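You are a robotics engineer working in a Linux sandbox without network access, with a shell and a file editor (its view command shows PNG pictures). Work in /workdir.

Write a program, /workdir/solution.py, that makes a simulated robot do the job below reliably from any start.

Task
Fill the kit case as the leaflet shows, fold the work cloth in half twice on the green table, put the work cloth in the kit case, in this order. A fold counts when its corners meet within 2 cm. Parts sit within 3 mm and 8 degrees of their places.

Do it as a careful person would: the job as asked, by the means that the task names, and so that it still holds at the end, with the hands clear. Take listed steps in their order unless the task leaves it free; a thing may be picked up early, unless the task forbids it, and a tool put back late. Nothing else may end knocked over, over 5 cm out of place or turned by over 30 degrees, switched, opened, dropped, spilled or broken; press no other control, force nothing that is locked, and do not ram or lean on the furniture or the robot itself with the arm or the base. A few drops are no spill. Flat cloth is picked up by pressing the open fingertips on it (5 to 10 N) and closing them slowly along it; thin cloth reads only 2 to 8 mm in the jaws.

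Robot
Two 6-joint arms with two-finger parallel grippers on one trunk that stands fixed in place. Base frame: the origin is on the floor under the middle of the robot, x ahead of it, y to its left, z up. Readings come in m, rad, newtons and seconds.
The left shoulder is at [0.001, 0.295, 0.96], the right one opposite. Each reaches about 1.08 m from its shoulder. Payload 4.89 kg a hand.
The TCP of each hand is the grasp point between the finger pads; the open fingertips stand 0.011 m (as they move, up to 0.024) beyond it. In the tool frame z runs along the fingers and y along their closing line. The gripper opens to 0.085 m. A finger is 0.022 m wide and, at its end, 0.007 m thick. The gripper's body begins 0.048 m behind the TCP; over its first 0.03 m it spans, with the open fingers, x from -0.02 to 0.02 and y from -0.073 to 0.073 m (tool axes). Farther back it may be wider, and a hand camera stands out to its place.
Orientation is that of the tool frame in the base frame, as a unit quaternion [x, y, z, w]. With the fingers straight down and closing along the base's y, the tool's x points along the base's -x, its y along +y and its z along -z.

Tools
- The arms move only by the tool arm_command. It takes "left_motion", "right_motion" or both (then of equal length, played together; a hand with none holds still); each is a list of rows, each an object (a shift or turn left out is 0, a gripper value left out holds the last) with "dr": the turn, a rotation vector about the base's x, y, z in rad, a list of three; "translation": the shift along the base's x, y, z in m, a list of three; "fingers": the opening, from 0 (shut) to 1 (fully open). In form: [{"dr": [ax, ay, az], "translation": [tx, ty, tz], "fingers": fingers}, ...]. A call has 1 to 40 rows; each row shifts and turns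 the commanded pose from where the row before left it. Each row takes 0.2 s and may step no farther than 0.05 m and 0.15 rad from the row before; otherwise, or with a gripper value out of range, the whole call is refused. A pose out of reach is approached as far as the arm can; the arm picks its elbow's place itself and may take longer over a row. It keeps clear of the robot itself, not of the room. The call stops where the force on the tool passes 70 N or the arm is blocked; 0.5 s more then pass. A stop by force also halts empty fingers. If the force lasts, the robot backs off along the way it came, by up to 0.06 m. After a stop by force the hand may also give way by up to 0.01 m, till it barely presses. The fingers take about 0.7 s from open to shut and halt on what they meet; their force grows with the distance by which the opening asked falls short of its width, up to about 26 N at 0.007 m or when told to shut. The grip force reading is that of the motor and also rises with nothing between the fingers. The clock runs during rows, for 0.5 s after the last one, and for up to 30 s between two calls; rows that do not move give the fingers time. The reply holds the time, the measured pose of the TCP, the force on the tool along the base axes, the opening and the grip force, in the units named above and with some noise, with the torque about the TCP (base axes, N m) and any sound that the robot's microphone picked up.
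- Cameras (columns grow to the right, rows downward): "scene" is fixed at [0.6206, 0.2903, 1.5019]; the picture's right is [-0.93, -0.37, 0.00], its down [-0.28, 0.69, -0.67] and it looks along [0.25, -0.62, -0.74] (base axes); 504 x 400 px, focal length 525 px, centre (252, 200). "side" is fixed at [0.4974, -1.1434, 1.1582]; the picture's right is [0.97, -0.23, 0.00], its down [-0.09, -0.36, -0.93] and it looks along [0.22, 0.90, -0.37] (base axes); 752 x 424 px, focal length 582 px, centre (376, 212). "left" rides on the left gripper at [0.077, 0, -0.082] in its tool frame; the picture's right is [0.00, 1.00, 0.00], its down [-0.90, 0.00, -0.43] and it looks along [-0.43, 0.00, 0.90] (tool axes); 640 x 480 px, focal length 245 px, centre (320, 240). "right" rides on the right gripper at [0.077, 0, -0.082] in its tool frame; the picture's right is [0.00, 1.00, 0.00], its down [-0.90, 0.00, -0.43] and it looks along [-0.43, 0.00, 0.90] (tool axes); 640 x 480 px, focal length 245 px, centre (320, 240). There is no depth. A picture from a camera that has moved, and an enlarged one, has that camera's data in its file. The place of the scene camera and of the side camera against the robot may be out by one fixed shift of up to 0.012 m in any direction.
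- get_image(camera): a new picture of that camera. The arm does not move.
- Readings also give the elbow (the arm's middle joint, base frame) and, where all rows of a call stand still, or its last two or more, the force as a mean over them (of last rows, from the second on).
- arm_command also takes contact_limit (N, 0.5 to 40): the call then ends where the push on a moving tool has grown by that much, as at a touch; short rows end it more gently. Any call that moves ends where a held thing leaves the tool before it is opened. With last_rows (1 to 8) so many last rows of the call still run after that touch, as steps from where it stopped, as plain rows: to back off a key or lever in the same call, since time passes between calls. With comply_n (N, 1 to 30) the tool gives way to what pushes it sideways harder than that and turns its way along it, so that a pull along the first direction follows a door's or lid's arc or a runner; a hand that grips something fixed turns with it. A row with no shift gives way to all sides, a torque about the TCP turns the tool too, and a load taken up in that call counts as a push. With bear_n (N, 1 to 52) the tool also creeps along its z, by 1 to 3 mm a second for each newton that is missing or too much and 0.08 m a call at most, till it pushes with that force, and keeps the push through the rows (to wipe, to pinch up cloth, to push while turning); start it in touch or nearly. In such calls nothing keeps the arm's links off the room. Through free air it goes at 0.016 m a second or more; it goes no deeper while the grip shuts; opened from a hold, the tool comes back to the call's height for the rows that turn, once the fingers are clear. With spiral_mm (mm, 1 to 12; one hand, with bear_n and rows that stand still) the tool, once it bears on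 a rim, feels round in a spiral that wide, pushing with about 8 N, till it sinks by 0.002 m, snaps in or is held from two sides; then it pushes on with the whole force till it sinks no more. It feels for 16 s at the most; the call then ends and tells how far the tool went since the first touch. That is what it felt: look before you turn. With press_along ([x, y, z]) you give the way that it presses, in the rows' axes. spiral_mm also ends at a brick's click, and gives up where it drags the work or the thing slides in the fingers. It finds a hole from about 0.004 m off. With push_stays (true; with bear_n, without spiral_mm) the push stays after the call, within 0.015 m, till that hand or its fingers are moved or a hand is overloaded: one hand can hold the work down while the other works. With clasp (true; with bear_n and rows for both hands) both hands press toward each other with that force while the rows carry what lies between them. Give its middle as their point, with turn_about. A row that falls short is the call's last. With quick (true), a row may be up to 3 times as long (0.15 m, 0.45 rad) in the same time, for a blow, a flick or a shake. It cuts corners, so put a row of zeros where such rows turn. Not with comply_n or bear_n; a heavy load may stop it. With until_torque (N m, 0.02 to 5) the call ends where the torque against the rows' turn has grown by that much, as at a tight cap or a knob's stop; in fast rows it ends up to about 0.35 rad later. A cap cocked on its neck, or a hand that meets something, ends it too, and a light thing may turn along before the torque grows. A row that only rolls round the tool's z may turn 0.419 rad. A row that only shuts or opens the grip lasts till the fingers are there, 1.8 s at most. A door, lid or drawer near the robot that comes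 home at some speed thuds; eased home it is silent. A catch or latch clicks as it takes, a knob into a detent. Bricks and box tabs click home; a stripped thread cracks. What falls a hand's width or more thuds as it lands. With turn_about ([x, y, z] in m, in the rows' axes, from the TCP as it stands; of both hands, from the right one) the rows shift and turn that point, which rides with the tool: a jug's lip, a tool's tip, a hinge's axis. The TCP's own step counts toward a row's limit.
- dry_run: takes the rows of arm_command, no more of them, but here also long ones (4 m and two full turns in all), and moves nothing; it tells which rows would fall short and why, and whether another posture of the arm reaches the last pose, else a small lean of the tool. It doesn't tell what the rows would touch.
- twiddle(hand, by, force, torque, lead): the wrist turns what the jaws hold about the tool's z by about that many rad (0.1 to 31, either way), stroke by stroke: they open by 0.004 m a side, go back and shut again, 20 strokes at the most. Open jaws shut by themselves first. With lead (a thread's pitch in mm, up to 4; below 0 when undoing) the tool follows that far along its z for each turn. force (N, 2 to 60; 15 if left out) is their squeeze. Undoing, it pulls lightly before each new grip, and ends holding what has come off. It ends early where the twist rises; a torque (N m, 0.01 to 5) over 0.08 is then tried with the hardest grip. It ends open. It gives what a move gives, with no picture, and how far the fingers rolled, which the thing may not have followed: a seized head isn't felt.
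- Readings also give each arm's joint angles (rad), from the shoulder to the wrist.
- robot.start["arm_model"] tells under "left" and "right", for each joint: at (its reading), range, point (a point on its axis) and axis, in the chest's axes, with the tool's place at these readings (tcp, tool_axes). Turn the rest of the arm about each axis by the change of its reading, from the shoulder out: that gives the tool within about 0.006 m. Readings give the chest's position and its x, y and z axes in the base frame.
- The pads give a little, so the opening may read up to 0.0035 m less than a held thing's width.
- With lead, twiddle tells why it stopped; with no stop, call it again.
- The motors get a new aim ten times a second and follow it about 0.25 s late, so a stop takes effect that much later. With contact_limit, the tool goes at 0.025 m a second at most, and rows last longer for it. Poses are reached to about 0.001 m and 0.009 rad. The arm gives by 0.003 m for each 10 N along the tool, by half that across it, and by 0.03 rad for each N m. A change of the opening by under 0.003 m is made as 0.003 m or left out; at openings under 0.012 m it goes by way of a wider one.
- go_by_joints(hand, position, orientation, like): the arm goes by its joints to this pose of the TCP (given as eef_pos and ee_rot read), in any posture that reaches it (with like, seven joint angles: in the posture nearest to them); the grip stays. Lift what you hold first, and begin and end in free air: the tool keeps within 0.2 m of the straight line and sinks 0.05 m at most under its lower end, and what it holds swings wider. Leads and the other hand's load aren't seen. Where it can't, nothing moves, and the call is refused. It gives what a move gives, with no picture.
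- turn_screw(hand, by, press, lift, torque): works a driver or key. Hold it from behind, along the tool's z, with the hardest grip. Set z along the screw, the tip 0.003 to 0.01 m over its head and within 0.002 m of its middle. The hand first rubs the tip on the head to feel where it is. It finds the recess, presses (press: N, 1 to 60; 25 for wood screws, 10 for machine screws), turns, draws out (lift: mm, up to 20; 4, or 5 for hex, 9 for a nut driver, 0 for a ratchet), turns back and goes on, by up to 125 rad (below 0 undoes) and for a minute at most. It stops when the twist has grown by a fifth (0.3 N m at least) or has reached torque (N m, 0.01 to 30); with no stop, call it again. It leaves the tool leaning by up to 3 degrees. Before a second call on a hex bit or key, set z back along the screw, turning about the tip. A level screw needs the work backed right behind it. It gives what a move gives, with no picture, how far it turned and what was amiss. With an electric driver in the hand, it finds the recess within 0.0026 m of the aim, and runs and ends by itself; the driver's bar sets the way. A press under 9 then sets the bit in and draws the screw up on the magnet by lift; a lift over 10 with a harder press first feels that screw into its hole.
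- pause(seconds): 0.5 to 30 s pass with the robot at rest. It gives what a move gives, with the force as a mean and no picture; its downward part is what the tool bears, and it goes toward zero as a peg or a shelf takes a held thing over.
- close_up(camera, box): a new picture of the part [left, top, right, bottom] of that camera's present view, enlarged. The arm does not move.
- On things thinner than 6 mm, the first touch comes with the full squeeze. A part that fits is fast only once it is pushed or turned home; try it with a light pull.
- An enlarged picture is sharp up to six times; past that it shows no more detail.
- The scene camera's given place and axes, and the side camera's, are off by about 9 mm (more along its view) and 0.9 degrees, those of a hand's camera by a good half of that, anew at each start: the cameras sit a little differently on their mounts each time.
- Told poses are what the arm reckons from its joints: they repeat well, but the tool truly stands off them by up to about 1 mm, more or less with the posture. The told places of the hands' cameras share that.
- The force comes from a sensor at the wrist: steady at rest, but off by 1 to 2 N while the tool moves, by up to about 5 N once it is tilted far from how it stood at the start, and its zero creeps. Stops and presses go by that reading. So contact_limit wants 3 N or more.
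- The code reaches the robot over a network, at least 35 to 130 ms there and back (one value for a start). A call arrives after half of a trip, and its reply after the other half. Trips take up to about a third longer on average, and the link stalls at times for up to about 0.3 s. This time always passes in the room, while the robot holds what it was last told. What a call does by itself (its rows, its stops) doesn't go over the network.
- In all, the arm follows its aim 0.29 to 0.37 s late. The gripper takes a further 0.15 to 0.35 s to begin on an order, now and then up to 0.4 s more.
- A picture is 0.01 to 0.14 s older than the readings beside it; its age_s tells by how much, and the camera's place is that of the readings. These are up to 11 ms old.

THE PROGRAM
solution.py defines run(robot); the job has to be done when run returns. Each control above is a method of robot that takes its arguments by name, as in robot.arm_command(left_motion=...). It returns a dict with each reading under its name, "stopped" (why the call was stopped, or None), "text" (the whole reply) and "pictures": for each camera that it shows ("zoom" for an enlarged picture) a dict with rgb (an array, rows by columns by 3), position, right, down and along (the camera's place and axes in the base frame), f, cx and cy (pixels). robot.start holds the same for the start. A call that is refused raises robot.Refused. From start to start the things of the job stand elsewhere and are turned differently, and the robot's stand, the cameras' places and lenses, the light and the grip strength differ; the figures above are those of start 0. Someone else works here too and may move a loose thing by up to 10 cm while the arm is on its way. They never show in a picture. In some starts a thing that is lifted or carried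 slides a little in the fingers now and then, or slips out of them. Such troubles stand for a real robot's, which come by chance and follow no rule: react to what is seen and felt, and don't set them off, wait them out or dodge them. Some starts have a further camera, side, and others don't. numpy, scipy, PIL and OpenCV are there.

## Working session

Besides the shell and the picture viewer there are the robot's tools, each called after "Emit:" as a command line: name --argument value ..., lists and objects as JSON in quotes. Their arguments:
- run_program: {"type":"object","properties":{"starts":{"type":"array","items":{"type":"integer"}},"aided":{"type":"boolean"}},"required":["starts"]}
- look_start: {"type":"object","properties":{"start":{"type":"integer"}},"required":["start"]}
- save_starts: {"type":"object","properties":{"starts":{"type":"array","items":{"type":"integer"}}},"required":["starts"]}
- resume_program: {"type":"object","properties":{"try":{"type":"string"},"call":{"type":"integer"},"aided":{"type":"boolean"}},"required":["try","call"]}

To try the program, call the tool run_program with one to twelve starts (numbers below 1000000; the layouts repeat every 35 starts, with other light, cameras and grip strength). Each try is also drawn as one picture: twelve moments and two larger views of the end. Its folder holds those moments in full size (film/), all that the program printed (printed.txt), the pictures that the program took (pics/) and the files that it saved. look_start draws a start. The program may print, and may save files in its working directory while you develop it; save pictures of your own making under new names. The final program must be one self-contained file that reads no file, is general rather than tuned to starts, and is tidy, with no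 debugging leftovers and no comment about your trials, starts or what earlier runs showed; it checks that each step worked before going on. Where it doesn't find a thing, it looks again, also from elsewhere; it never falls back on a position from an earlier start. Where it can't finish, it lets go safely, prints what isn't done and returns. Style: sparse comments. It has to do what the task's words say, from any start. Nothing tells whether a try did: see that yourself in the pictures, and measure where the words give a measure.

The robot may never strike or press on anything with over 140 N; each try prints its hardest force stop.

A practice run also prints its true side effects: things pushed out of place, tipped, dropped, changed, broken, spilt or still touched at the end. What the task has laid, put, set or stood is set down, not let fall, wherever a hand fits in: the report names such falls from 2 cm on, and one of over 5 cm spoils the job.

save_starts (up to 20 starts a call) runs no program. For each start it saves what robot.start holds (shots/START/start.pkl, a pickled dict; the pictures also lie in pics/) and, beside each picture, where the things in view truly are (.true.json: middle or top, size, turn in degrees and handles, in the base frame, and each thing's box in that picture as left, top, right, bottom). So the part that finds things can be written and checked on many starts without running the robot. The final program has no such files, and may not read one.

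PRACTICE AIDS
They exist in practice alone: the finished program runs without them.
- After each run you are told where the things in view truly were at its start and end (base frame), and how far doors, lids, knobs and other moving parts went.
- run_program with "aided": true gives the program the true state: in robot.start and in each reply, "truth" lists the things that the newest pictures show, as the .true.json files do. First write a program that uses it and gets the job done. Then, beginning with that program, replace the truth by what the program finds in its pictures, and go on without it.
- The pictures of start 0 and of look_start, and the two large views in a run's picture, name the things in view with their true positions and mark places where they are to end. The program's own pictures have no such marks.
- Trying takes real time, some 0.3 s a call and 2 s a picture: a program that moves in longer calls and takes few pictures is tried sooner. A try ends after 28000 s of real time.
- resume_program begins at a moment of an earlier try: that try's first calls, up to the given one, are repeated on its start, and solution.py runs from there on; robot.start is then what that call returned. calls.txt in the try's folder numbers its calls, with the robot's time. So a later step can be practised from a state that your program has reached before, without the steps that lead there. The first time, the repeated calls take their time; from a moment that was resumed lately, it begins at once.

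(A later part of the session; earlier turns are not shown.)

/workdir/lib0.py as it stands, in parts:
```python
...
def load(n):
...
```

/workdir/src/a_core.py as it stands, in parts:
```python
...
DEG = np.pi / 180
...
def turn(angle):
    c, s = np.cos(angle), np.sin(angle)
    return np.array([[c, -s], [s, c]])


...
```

View /workdir/v/m.png

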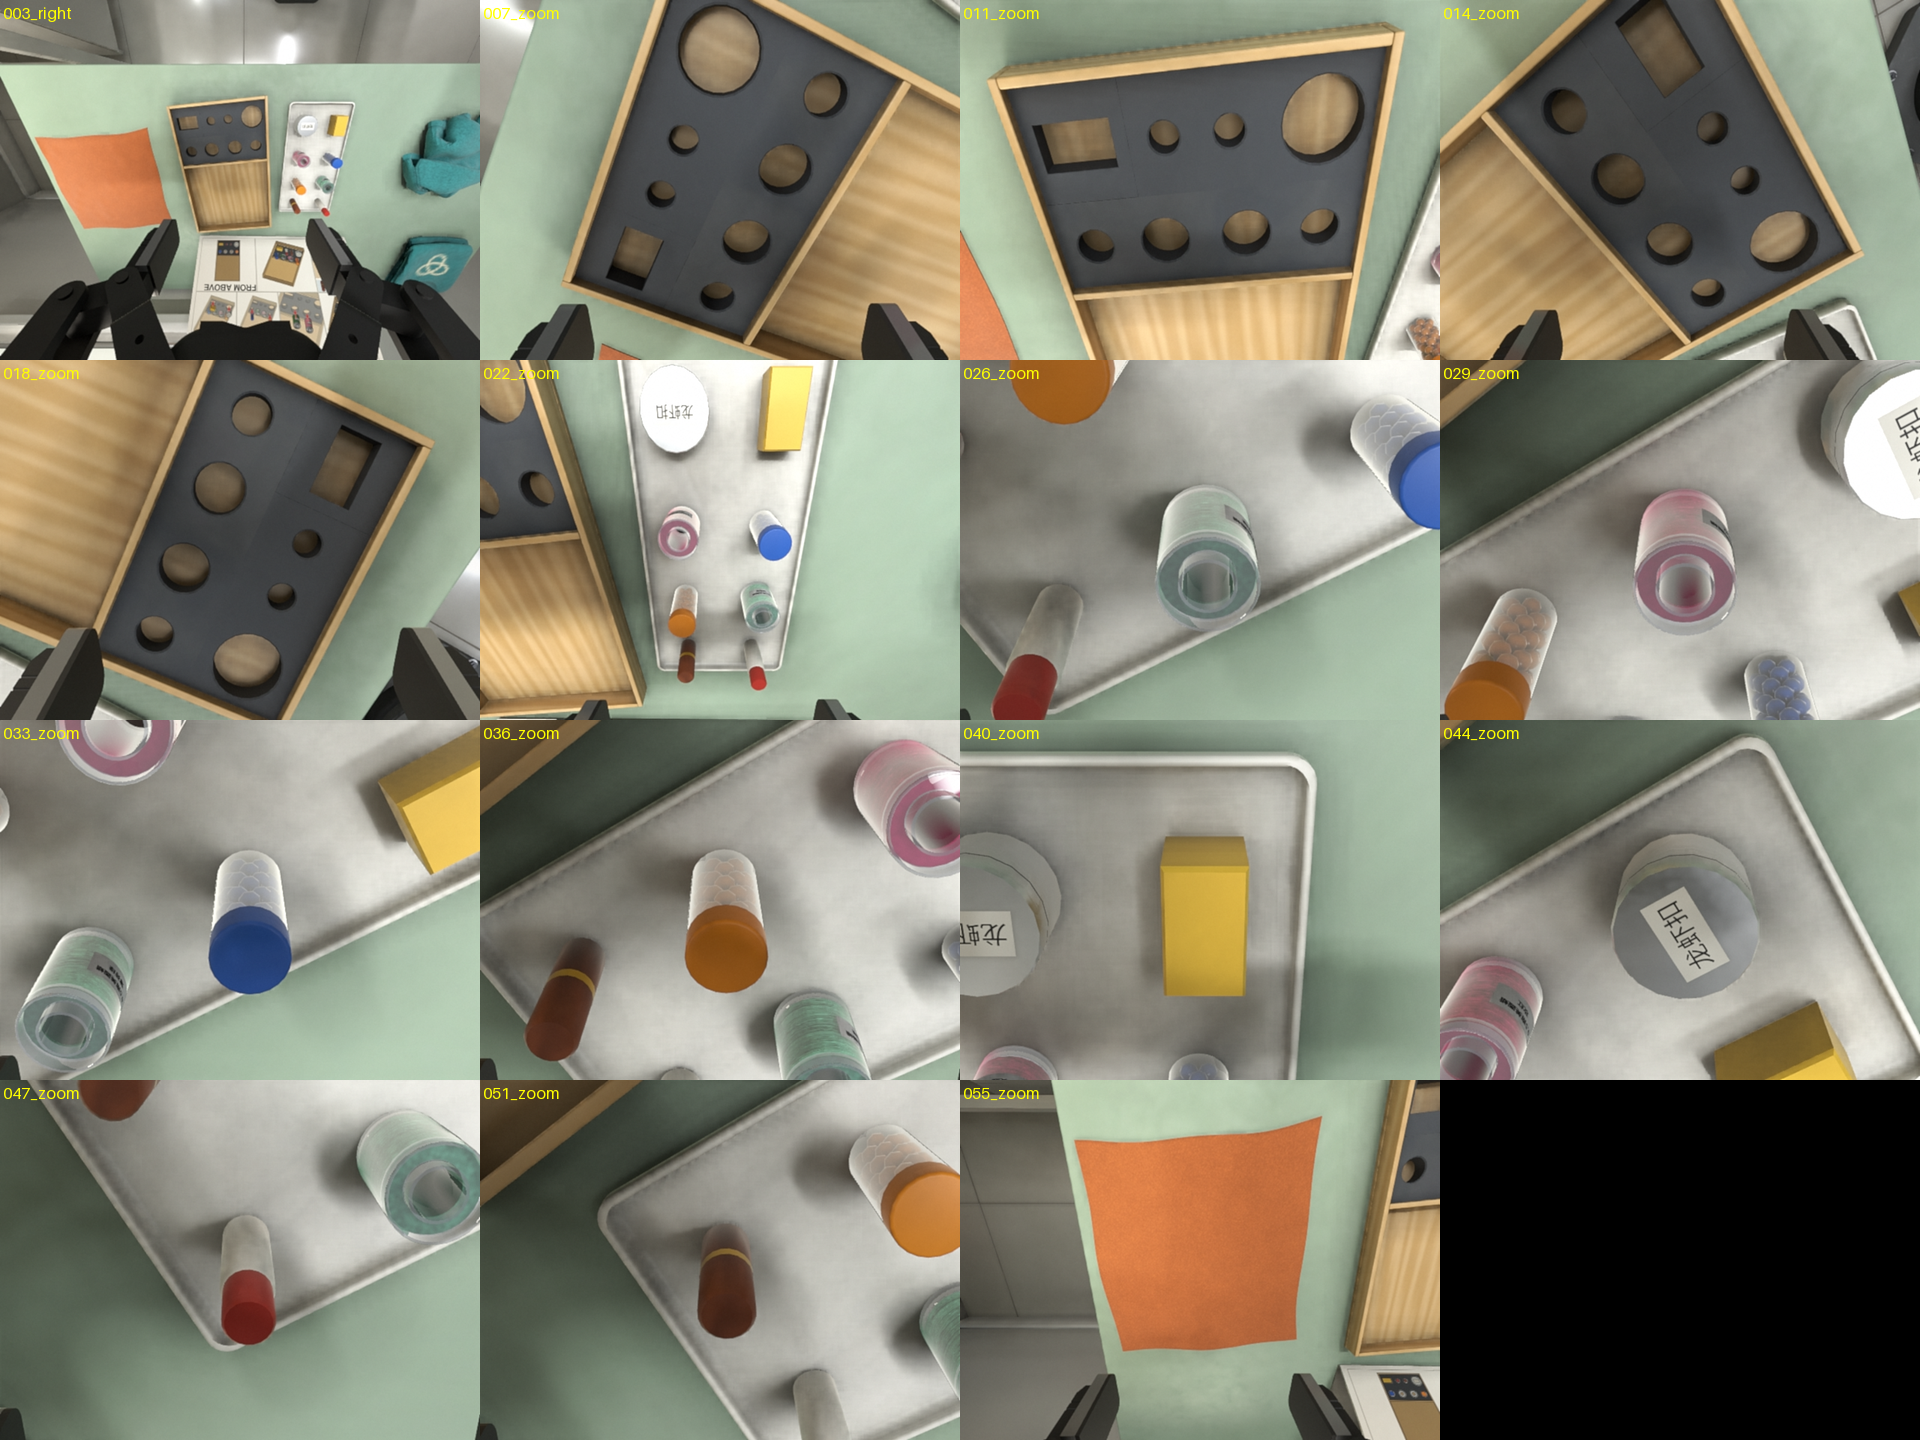

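Emit:
run_program --starts '[1,2,5,6,14,18,19,22,33]' --aided true

```text
start 1: the program ran to its end; ended at 59 s after 45 calls; force stops 0; side effects: none; picture: runs/028_start1/film.png
truly, at the start (base frame, m): kit case middle [0.78, -0.268, 0.755], turned -96.0 degrees; amber bead tube middle [0.797, -0.079, 0.772], turned -85.0 degrees; rose kit spool middle [0.733, -0.084, 0.766], turned -85.0 degrees; mint kit spool middle [0.791, -0.013, 0.766], turned -85.0 degrees; blue bead tube middle [0.728, -0.018, 0.772], turned -85.0 degrees; clasp tin middle [0.661, -0.089, 0.759], turned -85.0 degrees; needle case middle [0.855, -0.074, 0.77], turned -85.0 degrees; glue stick middle [0.849, -0.008, 0.775], turned -85.0 degrees; wax block middle [0.656, -0.022, 0.76], turned 5.0 degrees; work cloth middle [0.752, -0.542, 0.741], its own corners [[0.64, -0.387, 0.741], [0.598, -0.644, 0.741], [0.857, -0.69, 0.741], [0.898, -0.433, 0.741]], 100% lying open; green table top [0.9, -0.095, 0.74], turned -90.0 degrees; kit case top [0.844, -0.275, 0.746], turned -96.0 degrees; goods tray middle [0.748, -0.05, 0.746], turned -85.0 degrees; teal t-shirt middle [0.757, 0.267, 0.762], its own corners (two of the hem, then the upper outer ends) [[0.706, 0.26, 0.745], [0.725, 0.269, 0.742], [0.795, 0.21, 0.741], [0.673, 0.345, 0.741]], the middle of its top edge [0.805, 0.311, 0.742], 23% lying open
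truly, at the end (base frame, m): kit case middle [0.78, -0.268, 0.755], turned -96.0 degrees; amber bead tube middle [0.797, -0.079, 0.772], turned -85.0 degrees; rose kit spool middle [0.733, -0.084, 0.766], turned -85.0 degrees; mint kit spool middle [0.791, -0.013, 0.766], turned -85.0 degrees; blue bead tube middle [0.728, -0.018, 0.772], turned -85.0 degrees; clasp tin middle [0.661, -0.089, 0.759], turned -85.0 degrees; needle case middle [0.855, -0.074, 0.77], turned -85.0 degrees; glue stick middle [0.849, -0.008, 0.775], turned -85.0 degrees; wax block middle [0.656, -0.022, 0.76], turned 5.0 degrees; work cloth middle [0.752, -0.542, 0.741], its own corners [[0.64, -0.387, 0.741], [0.598, -0.644, 0.741], [0.857, -0.69, 0.741], [0.898, -0.433, 0.741]], 100% lying open; green table top [0.9, -0.095, 0.74], turned -90.0 degrees; kit case top [0.844, -0.275, 0.746], turned -96.0 degrees; teal t-shirt middle [0.757, 0.267, 0.762], its own corners (two of the hem, then the upper outer ends) [[0.706, 0.26, 0.745], [0.725, 0.269, 0.742], [0.795, 0.21, 0.741], [0.673, 0.345, 0.741]], the middle of its top edge [0.805, 0.311, 0.742], 23% lying open

start 2: the program ran to its end; ended at 60 s after 45 calls; force stops 0; side effects: none; picture: runs/028_start2/film.png
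truly, at the start (base frame, m): kit case middle [0.787, -0.156, 0.755], turned -85.0 degrees; amber bead tube middle [0.833, 0.022, 0.772], turned -89.0 degrees; rose kit spool middle [0.769, 0.02, 0.766], turned -89.0 degrees; mint kit spool middle [0.831, 0.088, 0.766], turned -89.0 degrees; blue bead tube middle [0.767, 0.086, 0.772], turned -89.0 degrees; clasp tin middle [0.697, 0.019, 0.759], turned -89.0 degrees; needle case middle [0.891, 0.023, 0.77], turned -89.0 degrees; glue stick middle [0.889, 0.089, 0.775], turned -89.0 degrees; wax block middle [0.695, 0.086, 0.76], turned 1.0 degrees; work cloth middle [0.732, -0.448, 0.741], its own corners [[0.61, -0.301, 0.741], [0.586, -0.56, 0.741], [0.847, -0.588, 0.741], [0.872, -0.329, 0.741]], 100% lying open; green table top [0.9, 0.005, 0.74], turned -90.0 degrees; kit case top [0.851, -0.15, 0.746], turned -85.0 degrees; goods tray middle [0.786, 0.053, 0.746], turned -89.0 degrees; calculator middle [0.45, -0.73, 0.81], turned 174.0 degrees; teal t-shirt middle [0.757, 0.367, 0.762], its own corners (two of the hem, then the upper outer ends) [[0.706, 0.36, 0.745], [0.725, 0.369, 0.742], [0.795, 0.31, 0.741], [0.673, 0.445, 0.741]], the middle of its top edge [0.805, 0.411, 0.742], 23% lying open
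truly, at the end (base frame, m): kit case middle [0.787, -0.156, 0.755], turned -85.0 degrees; amber bead tube middle [0.833, 0.022, 0.772], turned -89.0 degrees; rose kit spool middle [0.769, 0.02, 0.766], turned -89.0 degrees; mint kit spool middle [0.831, 0.088, 0.766], turned -89.0 degrees; blue bead tube middle [0.767, 0.086, 0.772], turned -89.0 degrees; clasp tin middle [0.697, 0.019, 0.759], turned -89.0 degrees; needle case middle [0.891, 0.023, 0.77], turned -89.0 degrees; glue stick middle [0.889, 0.089, 0.775], turned -89.0 degrees; wax block middle [0.695, 0.086, 0.76], turned 1.0 degrees; work cloth middle [0.732, -0.448, 0.741], its own corners [[0.61, -0.301, 0.741], [0.586, -0.56, 0.741], [0.847, -0.588, 0.741], [0.872, -0.329, 0.741]], 100% lying open; green table top [0.9, 0.005, 0.74], turned -90.0 degrees; kit case top [0.851, -0.15, 0.746], turned -85.0 degrees; teal t-shirt middle [0.757, 0.367, 0.762], its own corners (two of the hem, then the upper outer ends) [[0.706, 0.36, 0.745], [0.725, 0.369, 0.742], [0.795, 0.31, 0.741], [0.673, 0.445, 0.741]], the middle of its top edge [0.805, 0.411, 0.742], 23% lying open; calculator middle [0.45, -0.73, 0.81], turned 174.0 degrees

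start 5: the program ran to its end; ended at 55 s after 45 calls; force stops 0; side effects: none; picture: runs/028_start5/film.png
truly, at the start (base frame, m): kit case middle [0.75, -0.205, 0.755], turned -95.0 degrees; amber bead tube middle [0.787, -0.031, 0.772], turned -91.0 degrees; rose kit spool middle [0.723, -0.029, 0.766], turned -91.0 degrees; mint kit spool middle [0.788, 0.035, 0.766], turned -91.0 degrees; blue bead tube middle [0.724, 0.037, 0.772], turned -91.0 degrees; clasp tin middle [0.651, -0.027, 0.759], turned -91.0 degrees; needle case middle [0.845, -0.031, 0.77], turned -91.0 degrees; glue stick middle [0.846, 0.035, 0.775], turned -91.0 degrees; wax block middle [0.652, 0.04, 0.76], turned -1.0 degrees; work cloth middle [0.825, -0.493, 0.741], its own corners [[0.713, -0.338, 0.741], [0.672, -0.595, 0.741], [0.93, -0.64, 0.741], [0.972, -0.384, 0.741]], 100% lying open; green table top [0.9, -0.045, 0.74], turned -90.0 degrees; kit case top [0.814, -0.211, 0.746], turned -95.0 degrees; goods tray middle [0.742, 0.003, 0.746], turned -91.0 degrees; teal t-shirt middle [0.757, 0.317, 0.762], its own corners (two of the hem, then the upper outer ends) [[0.706, 0.31, 0.745], [0.725, 0.319, 0.742], [0.795, 0.26, 0.741], [0.673, 0.395, 0.741]], the middle of its top edge [0.805, 0.361, 0.742], 23% lying open
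truly, at the end (base frame, m): kit case middle [0.75, -0.205, 0.755], turned -95.0 degrees; amber bead tube middle [0.787, -0.031, 0.772], turned -91.0 degrees; rose kit spool middle [0.723, -0.029, 0.766], turned -91.0 degrees; mint kit spool middle [0.788, 0.035, 0.766], turned -91.0 degrees; blue bead tube middle [0.724, 0.037, 0.772], turned -91.0 degrees; clasp tin middle [0.651, -0.027, 0.759], turned -91.0 degrees; needle case middle [0.845, -0.031, 0.77], turned -91.0 degrees; glue stick middle [0.846, 0.035, 0.775], turned -91.0 degrees; wax block middle [0.652, 0.04, 0.76], turned -1.0 degrees; work cloth middle [0.825, -0.493, 0.741], its own corners [[0.713, -0.338, 0.741], [0.672, -0.595, 0.741], [0.93, -0.64, 0.741], [0.972, -0.384, 0.741]], 100% lying open; green table top [0.9, -0.045, 0.74], turned -90.0 degrees; kit case top [0.814, -0.211, 0.746], turned -95.0 degrees; kit leaflet middle [1.094, -0.177, 0.873], turned -93.0 degrees; teal t-shirt middle [0.757, 0.317, 0.762], its own corners (two of the hem, then the upper outer ends) [[0.706, 0.31, 0.745], [0.725, 0.319, 0.742], [0.795, 0.26, 0.741], [0.673, 0.395, 0.741]], the middle of its top edge [0.805, 0.361, 0.742], 23% lying open

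start 6: the program ran to its end; ended at 58 s after 45 calls; force stops 0; side effects: none; picture: runs/028_start6/film.png
truly, at the start (base frame, m): kit case middle [0.791, -0.212, 0.755], turned -98.0 degrees; amber bead tube middle [0.816, -0.031, 0.772], turned -91.0 degrees; rose kit spool middle [0.752, -0.03, 0.766], turned -91.0 degrees; mint kit spool middle [0.817, 0.035, 0.766], turned -91.0 degrees; blue bead tube middle [0.753, 0.036, 0.772], turned -91.0 degrees; clasp tin middle [0.68, -0.027, 0.759], turned -91.0 degrees; needle case middle [0.874, -0.032, 0.77], turned -91.0 degrees; glue stick middle [0.875, 0.034, 0.775], turned -91.0 degrees; wax block middle [0.681, 0.04, 0.76], turned -1.0 degrees; work cloth middle [0.766, -0.481, 0.741], its own corners [[0.633, -0.345, 0.741], [0.629, -0.605, 0.741], [0.892, -0.613, 0.741], [0.896, -0.352, 0.741]], 100% lying open; green table top [0.9, -0.045, 0.74], turned -90.0 degrees; kit case top [0.854, -0.221, 0.746], turned -98.0 degrees; goods tray middle [0.77, 0.003, 0.746], turned -91.0 degrees; teal t-shirt middle [0.757, 0.317, 0.762], its own corners (two of the hem, then the upper outer ends) [[0.706, 0.31, 0.745], [0.725, 0.319, 0.742], [0.795, 0.26, 0.741], [0.673, 0.395, 0.741]], the middle of its top edge [0.805, 0.361, 0.742], 23% lying open; calculator middle [0.45, -0.78, 0.81], turned 174.0 degrees
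truly, at the end (base frame, m): kit case middle [0.791, -0.212, 0.755], turned -98.0 degrees; amber bead tube middle [0.816, -0.031, 0.772], turned -91.0 degrees; rose kit spool middle [0.752, -0.03, 0.766], turned -91.0 degrees; mint kit spool middle [0.817, 0.035, 0.766], turned -91.0 degrees; blue bead tube middle [0.753, 0.036, 0.772], turned -91.0 degrees; clasp tin middle [0.68, -0.027, 0.759], turned -91.0 degrees; needle case middle [0.874, -0.032, 0.77], turned -91.0 degrees; glue stick middle [0.875, 0.034, 0.775], turned -91.0 degrees; wax block middle [0.681, 0.04, 0.76], turned -1.0 degrees; work cloth middle [0.766, -0.481, 0.741], its own corners [[0.633, -0.345, 0.741], [0.629, -0.605, 0.741], [0.892, -0.613, 0.741], [0.896, -0.352, 0.741]], 100% lying open; green table top [0.9, -0.045, 0.74], turned -90.0 degrees; kit case top [0.854, -0.221, 0.746], turned -98.0 degrees; teal t-shirt middle [0.757, 0.317, 0.762], its own corners (two of the hem, then the upper outer ends) [[0.706, 0.31, 0.745], [0.725, 0.319, 0.742], [0.795, 0.26, 0.741], [0.673, 0.395, 0.741]], the middle of its top edge [0.805, 0.361, 0.742], 23% lying open

start 14: the program ran to its end; ended at 57 s after 45 calls; force stops 0; side effects: none; picture: runs/028_start14/film.png
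truly, at the start (base frame, m): kit case middle [0.842, -0.213, 0.755], turned -95.0 degrees; amber bead tube middle [0.866, -0.032, 0.772], turned -88.0 degrees; rose kit spool middle [0.802, -0.035, 0.766], turned -88.0 degrees; mint kit spool middle [0.863, 0.034, 0.766], turned -88.0 degrees; blue bead tube middle [0.799, 0.031, 0.772], turned -88.0 degrees; clasp tin middle [0.73, -0.037, 0.759], turned -88.0 degrees; needle case middle [0.924, -0.03, 0.77], turned -88.0 degrees; glue stick middle [0.921, 0.036, 0.775], turned -88.0 degrees; wax block middle [0.727, 0.03, 0.76], turned 2.0 degrees; work cloth middle [0.789, -0.461, 0.741], its own corners [[0.654, -0.326, 0.741], [0.653, -0.586, 0.741], [0.916, -0.591, 0.741], [0.917, -0.331, 0.741]], 100% lying open; green table top [0.95, -0.045, 0.74], turned -90.0 degrees; kit case top [0.905, -0.218, 0.746], turned -95.0 degrees; goods tray middle [0.819, -0.001, 0.746], turned -88.0 degrees; teal t-shirt middle [0.808, 0.317, 0.762], its own corners (two of the hem, then the upper outer ends) [[0.756, 0.31, 0.745], [0.775, 0.318, 0.742], [0.845, 0.259, 0.741], [0.723, 0.395, 0.741]], the middle of its top edge [0.855, 0.361, 0.742], 23% lying open
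truly, at the end (base frame, m): kit case middle [0.842, -0.213, 0.755], turned -95.0 degrees; amber bead tube middle [0.866, -0.032, 0.772], turned -88.0 degrees; rose kit spool middle [0.802, -0.035, 0.766], turned -88.0 degrees; mint kit spool middle [0.863, 0.034, 0.766], turned -88.0 degrees; blue bead tube middle [0.799, 0.031, 0.772], turned -88.0 degrees; clasp tin middle [0.73, -0.037, 0.759], turned -88.0 degrees; needle case middle [0.924, -0.03, 0.77], turned -88.0 degrees; glue stick middle [0.921, 0.036, 0.775], turned -88.0 degrees; wax block middle [0.727, 0.03, 0.76], turned 2.0 degrees; work cloth middle [0.789, -0.461, 0.741], its own corners [[0.654, -0.326, 0.741], [0.653, -0.586, 0.741], [0.916, -0.591, 0.741], [0.917, -0.331, 0.741]], 100% lying open; green table top [0.95, -0.045, 0.74], turned -90.0 degrees; kit case top [0.905, -0.218, 0.746], turned -95.0 degrees

start 18: the program ran to its end; ended at 57 s after 45 calls; force stops 0; side effects: none; picture: runs/028_start18/film.png
truly, at the start (base frame, m): kit case middle [0.832, -0.191, 0.755], turned -88.0 degrees; amber bead tube middle [0.851, -0.033, 0.772], turned -90.0 degrees; rose kit spool middle [0.787, -0.033, 0.766], turned -90.0 degrees; mint kit spool middle [0.851, 0.033, 0.766], turned -90.0 degrees; blue bead tube middle [0.787, 0.033, 0.772], turned -90.0 degrees; clasp tin middle [0.715, -0.032, 0.759], turned -90.0 degrees; needle case middle [0.909, -0.033, 0.77], turned -90.0 degrees; glue stick middle [0.909, 0.033, 0.775], turned -90.0 degrees; wax block middle [0.715, 0.035, 0.76], turned 0.0 degrees; work cloth middle [0.865, -0.46, 0.741], its own corners [[0.724, -0.331, 0.741], [0.734, -0.591, 0.741], [0.997, -0.585, 0.741], [0.986,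 -0.325, 0.741]], 100% lying open; green table top [0.95, -0.045, 0.74], turned -90.0 degrees; kit case top [0.896, -0.189, 0.746], turned -88.0 degrees; goods tray middle [0.805, 0.0, 0.746], turned -90.0 degrees; teal t-shirt middle [0.807, 0.317, 0.762], its own corners (two of the hem, then the upper outer ends) [[0.756, 0.31, 0.745], [0.775, 0.319, 0.742], [0.845, 0.26, 0.741], [0.723, 0.395, 0.741]], the middle of its top edge [0.855, 0.361, 0.742], 23% lying open
truly, at the end (base frame, m): kit case middle [0.832, -0.191, 0.755], turned -88.0 degrees; amber bead tube middle [0.851, -0.033, 0.772], turned -90.0 degrees; rose kit spool middle [0.787, -0.033, 0.766], turned -90.0 degrees; mint kit spool middle [0.851, 0.033, 0.766], turned -90.0 degrees; blue bead tube middle [0.787, 0.033, 0.772], turned -90.0 degrees; clasp tin middle [0.715, -0.032, 0.759], turned -90.0 degrees; needle case middle [0.909, -0.033, 0.77], turned -90.0 degrees; glue stick middle [0.909, 0.033, 0.775], turned -90.0 degrees; wax block middle [0.715, 0.035, 0.76], turned 0.0 degrees; work cloth middle [0.865, -0.46, 0.741], its own corners [[0.724, -0.331, 0.741], [0.734, -0.591, 0.741], [0.997, -0.585, 0.741], [0.986, -0.325, 0.741]], 100% lying open; green table top [0.95, -0.045, 0.74], turned -90.0 degrees; kit case top [0.896, -0.189, 0.746], turned -88.0 degrees; kit leaflet middle [1.145, -0.207, 0.873], turned -89.0 degrees

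start 19: the program ran to its end; ended at 59 s after 45 calls; force stops 0; side effects: none; picture: runs/028_start19/film.png
truly, at the start (base frame, m): kit case middle [0.753, -0.299, 0.755], turned -93.0 degrees; amber bead tube middle [0.801, -0.133, 0.772], turned -90.0 degrees; rose kit spool middle [0.737, -0.133, 0.766], turned -90.0 degrees; mint kit spool middle [0.801, -0.067, 0.766], turned -90.0 degrees; blue bead tube middle [0.737, -0.067, 0.772], turned -90.0 degrees; clasp tin middle [0.665, -0.132, 0.759], turned -90.0 degrees; needle case middle [0.859, -0.133, 0.77], turned -90.0 degrees; glue stick middle [0.859, -0.067, 0.775], turned -90.0 degrees; wax block middle [0.665, -0.065, 0.76], turned 0.0 degrees; work cloth middle [0.829, -0.583, 0.741], its own corners [[0.673, -0.474, 0.741], [0.718, -0.73, 0.741], [0.977, -0.688, 0.741], [0.932, -0.432, 0.741]], 100% lying open; green table top [0.9, -0.145, 0.74], turned -90.0 degrees; kit case top [0.817, -0.302, 0.746], turned -93.0 degrees; teal t-shirt middle [0.757, 0.217, 0.762], its own corners (two of the hem, then the upper outer ends) [[0.706, 0.21, 0.745], [0.725, 0.218, 0.742], [0.795, 0.159, 0.741], [0.673, 0.295, 0.741]], the middle of its top edge [0.805, 0.261, 0.742], 23% lying open; goods tray middle [0.755, -0.1, 0.746], turned -90.0 degrees
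truly, at the end (base frame, m): kit case middle [0.753, -0.299, 0.755], turned -93.0 degrees; amber bead tube middle [0.801, -0.133, 0.772], turned -90.0 degrees; rose kit spool middle [0.737, -0.133, 0.766], turned -90.0 degrees; mint kit spool middle [0.801, -0.067, 0.766], turned -90.0 degrees; blue bead tube middle [0.737, -0.067, 0.772], turned -90.0 degrees; clasp tin middle [0.665, -0.132, 0.759], turned -90.0 degrees; needle case middle [0.859, -0.133, 0.77], turned -90.0 degrees; glue stick middle [0.859, -0.067, 0.775], turned -90.0 degrees; wax block middle [0.665, -0.065, 0.76], turned 0.0 degrees; work cloth middle [0.829, -0.583, 0.741], its own corners [[0.673, -0.474, 0.741], [0.718, -0.73, 0.741], [0.977, -0.688, 0.741], [0.932, -0.432, 0.741]], 100% lying open; green table top [0.9, -0.145, 0.74], turned -90.0 degrees; kit case top [0.817, -0.302, 0.746], turned -93.0 degrees; teal t-shirt middle [0.757, 0.217, 0.762], its own corners (two of the hem, then the upper outer ends) [[0.706, 0.21, 0.745], [0.725, 0.218, 0.742], [0.795, 0.159, 0.741], [0.673, 0.295, 0.741]], the middle of its top edge [0.805, 0.261, 0.742], 23% lying open

start 22: the program ran to its end; ended at 58 s after 45 calls; force stops 0; side effects: none; picture: runs/028_start22/film.png
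truly, at the start (base frame, m): kit case middle [0.765, -0.159, 0.755], turned -87.0 degrees; amber bead tube middle [0.819, 0.011, 0.772], turned -96.0 degrees; rose kit spool middle [0.755, 0.017, 0.766], turned -96.0 degrees; mint kit spool middle [0.826, 0.076, 0.766], turned -96.0 degrees; blue bead tube middle [0.762, 0.083, 0.772], turned -96.0 degrees; clasp tin middle [0.684, 0.025, 0.759], turned -96.0 degrees; needle case middle [0.877, 0.005, 0.77], turned -96.0 degrees; glue stick middle [0.883, 0.07, 0.775], turned -96.0 degrees; wax block middle [0.691, 0.092, 0.76], turned -6.0 degrees; work cloth middle [0.714, -0.411, 0.741], its own corners [[0.575, -0.28, 0.741], [0.583, -0.54, 0.741], [0.845, -0.536, 0.741], [0.838, -0.276, 0.741]], 100% lying open; green table top [0.9, 0.005, 0.74], turned -90.0 degrees; kit case top [0.829, -0.156, 0.746], turned -87.0 degrees; goods tray middle [0.777, 0.048, 0.746], turned -96.0 degrees; teal t-shirt middle [0.758, 0.367, 0.762], its own corners (two of the hem, then the upper outer ends) [[0.706, 0.36, 0.745], [0.725, 0.368, 0.742], [0.795, 0.309, 0.741], [0.673, 0.445, 0.741]], the middle of its top edge [0.805, 0.411, 0.742], 23% lying open
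truly, at the end (base frame, m): kit case middle [0.765, -0.159, 0.755], turned -87.0 degrees; amber bead tube middle [0.819, 0.011, 0.772], turned -96.0 degrees; rose kit spool middle [0.755, 0.017, 0.766], turned -96.0 degrees; mint kit spool middle [0.826, 0.076, 0.766], turned -96.0 degrees; blue bead tube middle [0.762, 0.083, 0.772], turned -96.0 degrees; clasp tin middle [0.684, 0.025, 0.759], turned -96.0 degrees; needle case middle [0.877, 0.005, 0.77], turned -96.0 degrees; glue stick middle [0.883, 0.07, 0.775], turned -96.0 degrees; wax block middle [0.691, 0.092, 0.76], turned -6.0 degrees; work cloth middle [0.714, -0.411, 0.741], its own corners [[0.575, -0.28, 0.741], [0.583, -0.54, 0.741], [0.845, -0.536, 0.741], [0.838, -0.276, 0.741]], 100% lying open; green table top [0.9, 0.005, 0.74], turned -90.0 degrees; kit case top [0.829, -0.156, 0.746], turned -87.0 degrees; teal t-shirt middle [0.758, 0.367, 0.762], its own corners (two of the hem, then the upper outer ends) [[0.706, 0.36, 0.745], [0.725, 0.368, 0.742], [0.795, 0.309, 0.741], [0.673, 0.445, 0.741]], the middle of its top edge [0.805, 0.411, 0.742], 23% lying open

start 33: the program ran to its end; ended at 57 s after 45 calls; force stops 0; side effects: none; picture: runs/028_start33/film.png
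truly, at the start (base frame, m): kit case middle [0.81, -0.209, 0.755], turned -99.0 degrees; amber bead tube middle [0.851, -0.033, 0.772], turned -90.0 degrees; rose kit spool middle [0.787, -0.033, 0.766], turned -90.0 degrees; mint kit spool middle [0.851, 0.033, 0.766], turned -90.0 degrees; blue bead tube middle [0.787, 0.033, 0.772], turned -90.0 degrees; clasp tin middle [0.715, -0.032, 0.759], turned -90.0 degrees; needle case middle [0.909, -0.033, 0.77], turned -90.0 degrees; glue stick middle [0.909, 0.033, 0.775], turned -90.0 degrees; wax block middle [0.715, 0.035, 0.76], turned 0.0 degrees; work cloth middle [0.777, -0.484, 0.741], its own corners [[0.654, -0.338, 0.741], [0.632, -0.597, 0.741], [0.893, -0.623, 0.741], [0.915, -0.364, 0.741]], 100% lying open; green table top [0.95, -0.045, 0.74], turned -90.0 degrees; kit case top [0.873, -0.219, 0.746], turned -99.0 degrees; goods tray middle [0.805, 0.0, 0.746], turned -90.0 degrees
truly, at the end (base frame, m): kit case middle [0.81, -0.209, 0.755], turned -99.0 degrees; amber bead tube middle [0.851, -0.033, 0.772], turned -90.0 degrees; rose kit spool middle [0.787, -0.033, 0.766], turned -90.0 degrees; mint kit spool middle [0.851, 0.033, 0.766], turned -90.0 degrees; blue bead tube middle [0.787, 0.033, 0.772], turned -90.0 degrees; clasp tin middle [0.715, -0.032, 0.759], turned -90.0 degrees; needle case middle [0.909, -0.033, 0.77], turned -90.0 degrees; glue stick middle [0.909, 0.033, 0.775], turned -90.0 degrees; wax block middle [0.715, 0.035, 0.76], turned 0.0 degrees; work cloth middle [0.777, -0.484, 0.741], its own corners [[0.654, -0.338, 0.741], [0.632, -0.597, 0.741], [0.893, -0.623, 0.741], [0.915, -0.364, 0.741]], 100% lying open; green table top [0.95, -0.045, 0.74], turned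 -90.0 degrees; kit case top [0.873, -0.219, 0.746], turned -99.0 degrees
```

```bash
cd /workdir && cat > dat.py <<'E'
import pickle,glob,numpy as np,cv2
from PIL import Image,ImageDraw
D={}
for d in sorted(glob.glob('/workdir/runs/02[78]_start*')):
    n=int(d.split('start')[-1]); x=pickle.load(open(d+'/log.pkl','rb')); x['v']={l['tag']:l for l in x['log']}; D[n]=x
def sheet(ims,cols=4,w=480,out='/workdir/v/m.png',labels=None,h=None):
    h=h or int(w*0.75); rows=(len(ims)+cols-1)//cols; W=Image.new('RGB',(cols*w,rows*h))
    for i,a in enumerate(ims):
        a=np.asarray(a)
        if a.dtype==bool: a=a.astype(np.uint8)*255
        im=Image.fromarray(np.ascontiguousarray(a.astype(np.uint8))).convert('RGB'); s=min(w/im.width,h/im.height); im=im.resize((int(im.width*s),int(im.height*s)),Image.LANCZOS)
        if labels: ImageDraw.Draw(im).text((3,3),str(labels[i]),fill='yellow',font_size=16)
        W.paste(im,((i%cols)*w,(i//cols)*h))
    W.save(out)
E
python3 -c "
from dat import *
sheet([D[n]['v']['survey']['pic']['rgb'] for n in D]+[D[n]['v']['tray']['pic']['rgb'] for n in D],5,384,labels=list(D)*2)
print([ (n,round(D[n]['v']['survey']['pic']['f'],1)) for n in D])
"
```

```text
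[(0, 244.8), (1, 244.8), (14, 244.8), (18, 244.8), (19, 244.8), (2, 244.8), (22, 244.8), (33, 244.8), (5, 244.8), (6, 244.8)]
```

View /workdir/v/m.png

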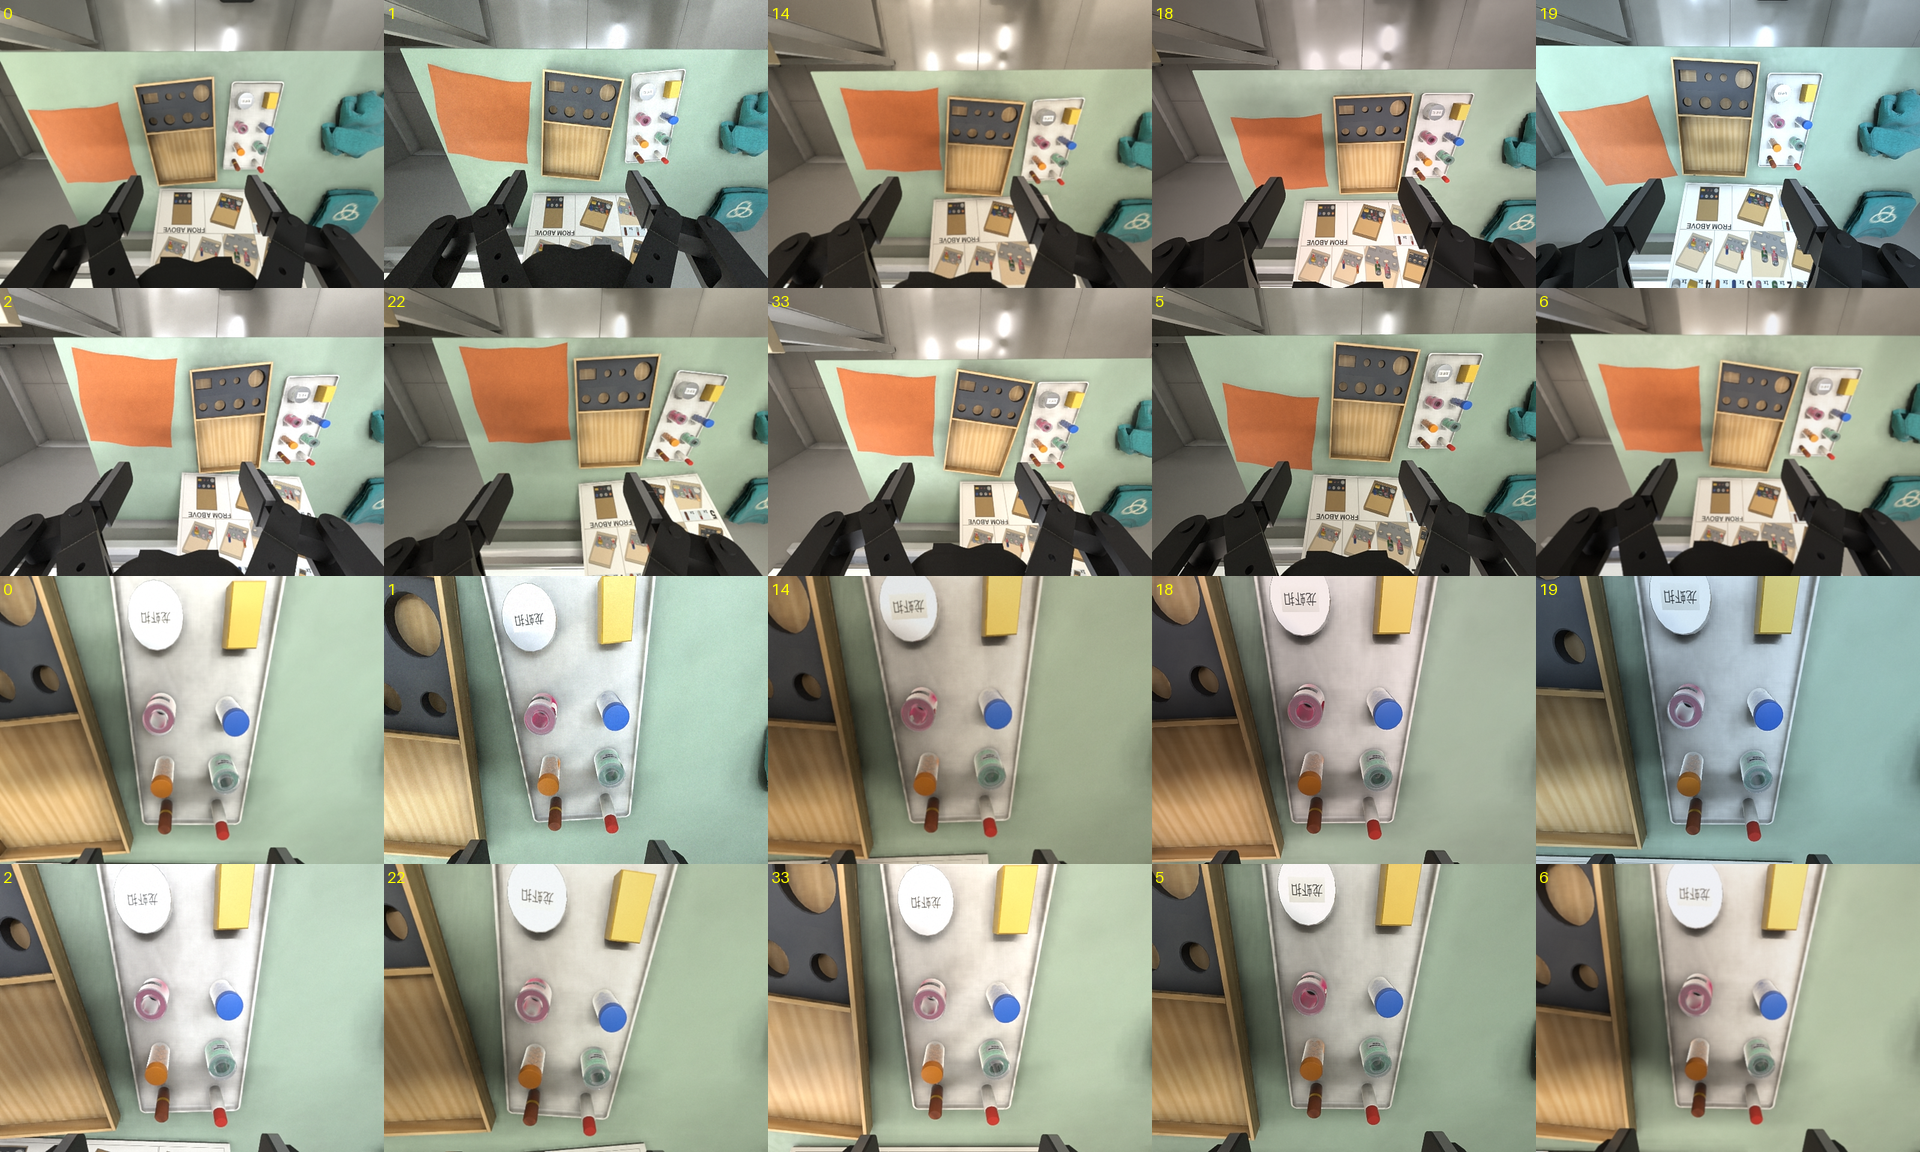

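```bash
cd /workdir && cat > src/b_view.py <<'E'


class View:
    """A hand-camera picture with its geometry; mount is the camera's error on its bracket."""

    def __init__(self, picture, mount, gain=1.0):
        self.rgb = picture["rgb"].astype(np.float32) * np.float32(gain)
        self.f = picture["f"]
        self.centre = np.array([picture["cx"], picture["cy"]]) - 0.5
        self.told_eye = np.array(picture["position"], float)
        self.told_axes = Rotation.from_matrix([picture["right"], picture["down"], picture["along"]])
        self.remount(mount)

    def remount(self, mount):
        self.eye = self.told_eye + self.told_axes.inv().apply(mount[:3])
        self.axes = (Rotation.from_rotvec(mount[3:6]) * self.told_axes).as_matrix()

    def project(self, points):
        d = (np.asarray(points) - self.eye) @ self.axes.T
        return self.centre + self.f * d[..., :2] / np.maximum(d[..., 2:], 1e-3)

    def locate(self, pixels, z):
        flat = (np.asarray(pixels, float) - self.centre) / self.f
        rays = flat @ self.axes[:2] + self.axes[2]
        return self.eye + rays * ((z - self.eye[2]) / np.minimum(rays[..., 2:], -1e-3))

    def inside(self, pixels, margin=2):
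        return np.all((pixels >= margin) & (pixels <= np.array(self.rgb.shape[1::-1]) - 1 - margin), axis=-1)

    def sample(self, pixels, layer=None):
        layer = self.rgb if layer is None else layer
        grid = np.asarray(pixels, np.float32)
        return cv2.remap(layer, grid[..., 0], grid[..., 1], cv2.INTER_LINEAR, borderMode=cv2.BORDER_REPLICATE)

    def plan(self, corner, shape, cell, z, yaw=0.0):
        """The picture laid flat at height z; rows run along x, columns along y."""
        xy = np.moveaxis(np.indices(shape), 0, -1) * cell @ turn(yaw).T + corner
        pixels = self.project(np.dstack([xy, np.full(shape, z)]))
        return self.sample(pixels), self.inside(pixels)
E
cat > t1.py <<'E'
from dat import *
exec(open('src/a_core.py').read()+open('src/b_view.py').read())
ims=[]
for n in [0,14]:
    k=D[n]['T']['kit case']; yaw=(k['yaw']+90)*DEG; c=np.array(k['centre'][:2])
    for t in ['cal0','cal2','cal3']:
        v=View(D[n]['v'][t]['pic'],np.zeros(6))
        im,ok=v.plan(c+turn(yaw)@[-0.18,-0.12],(400,480),0.0005,0.762,yaw); im=(im*ok[...,None]).astype(np.uint8)
        for i in range(0,480,20): im[:,i]=im[:,i]*0.7+70*(i%100==40); 
        for i in range(0,400,20): im[i]=im[i]*0.7+70*(i%100==60)
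        ims.append(im)
sheet(ims,3,640,h=533)
print(D[0]['T']['kit case'])
E
python3 t1.py
```

```text
{'name': 'kit case', 'centre': [0.79, -0.303, 0.755], 'size': [0.2, 0.32, 0.03], 'yaw': -85.0, 'tilt': 0, 'foot_top_z': [0.74, 0.77]}
```

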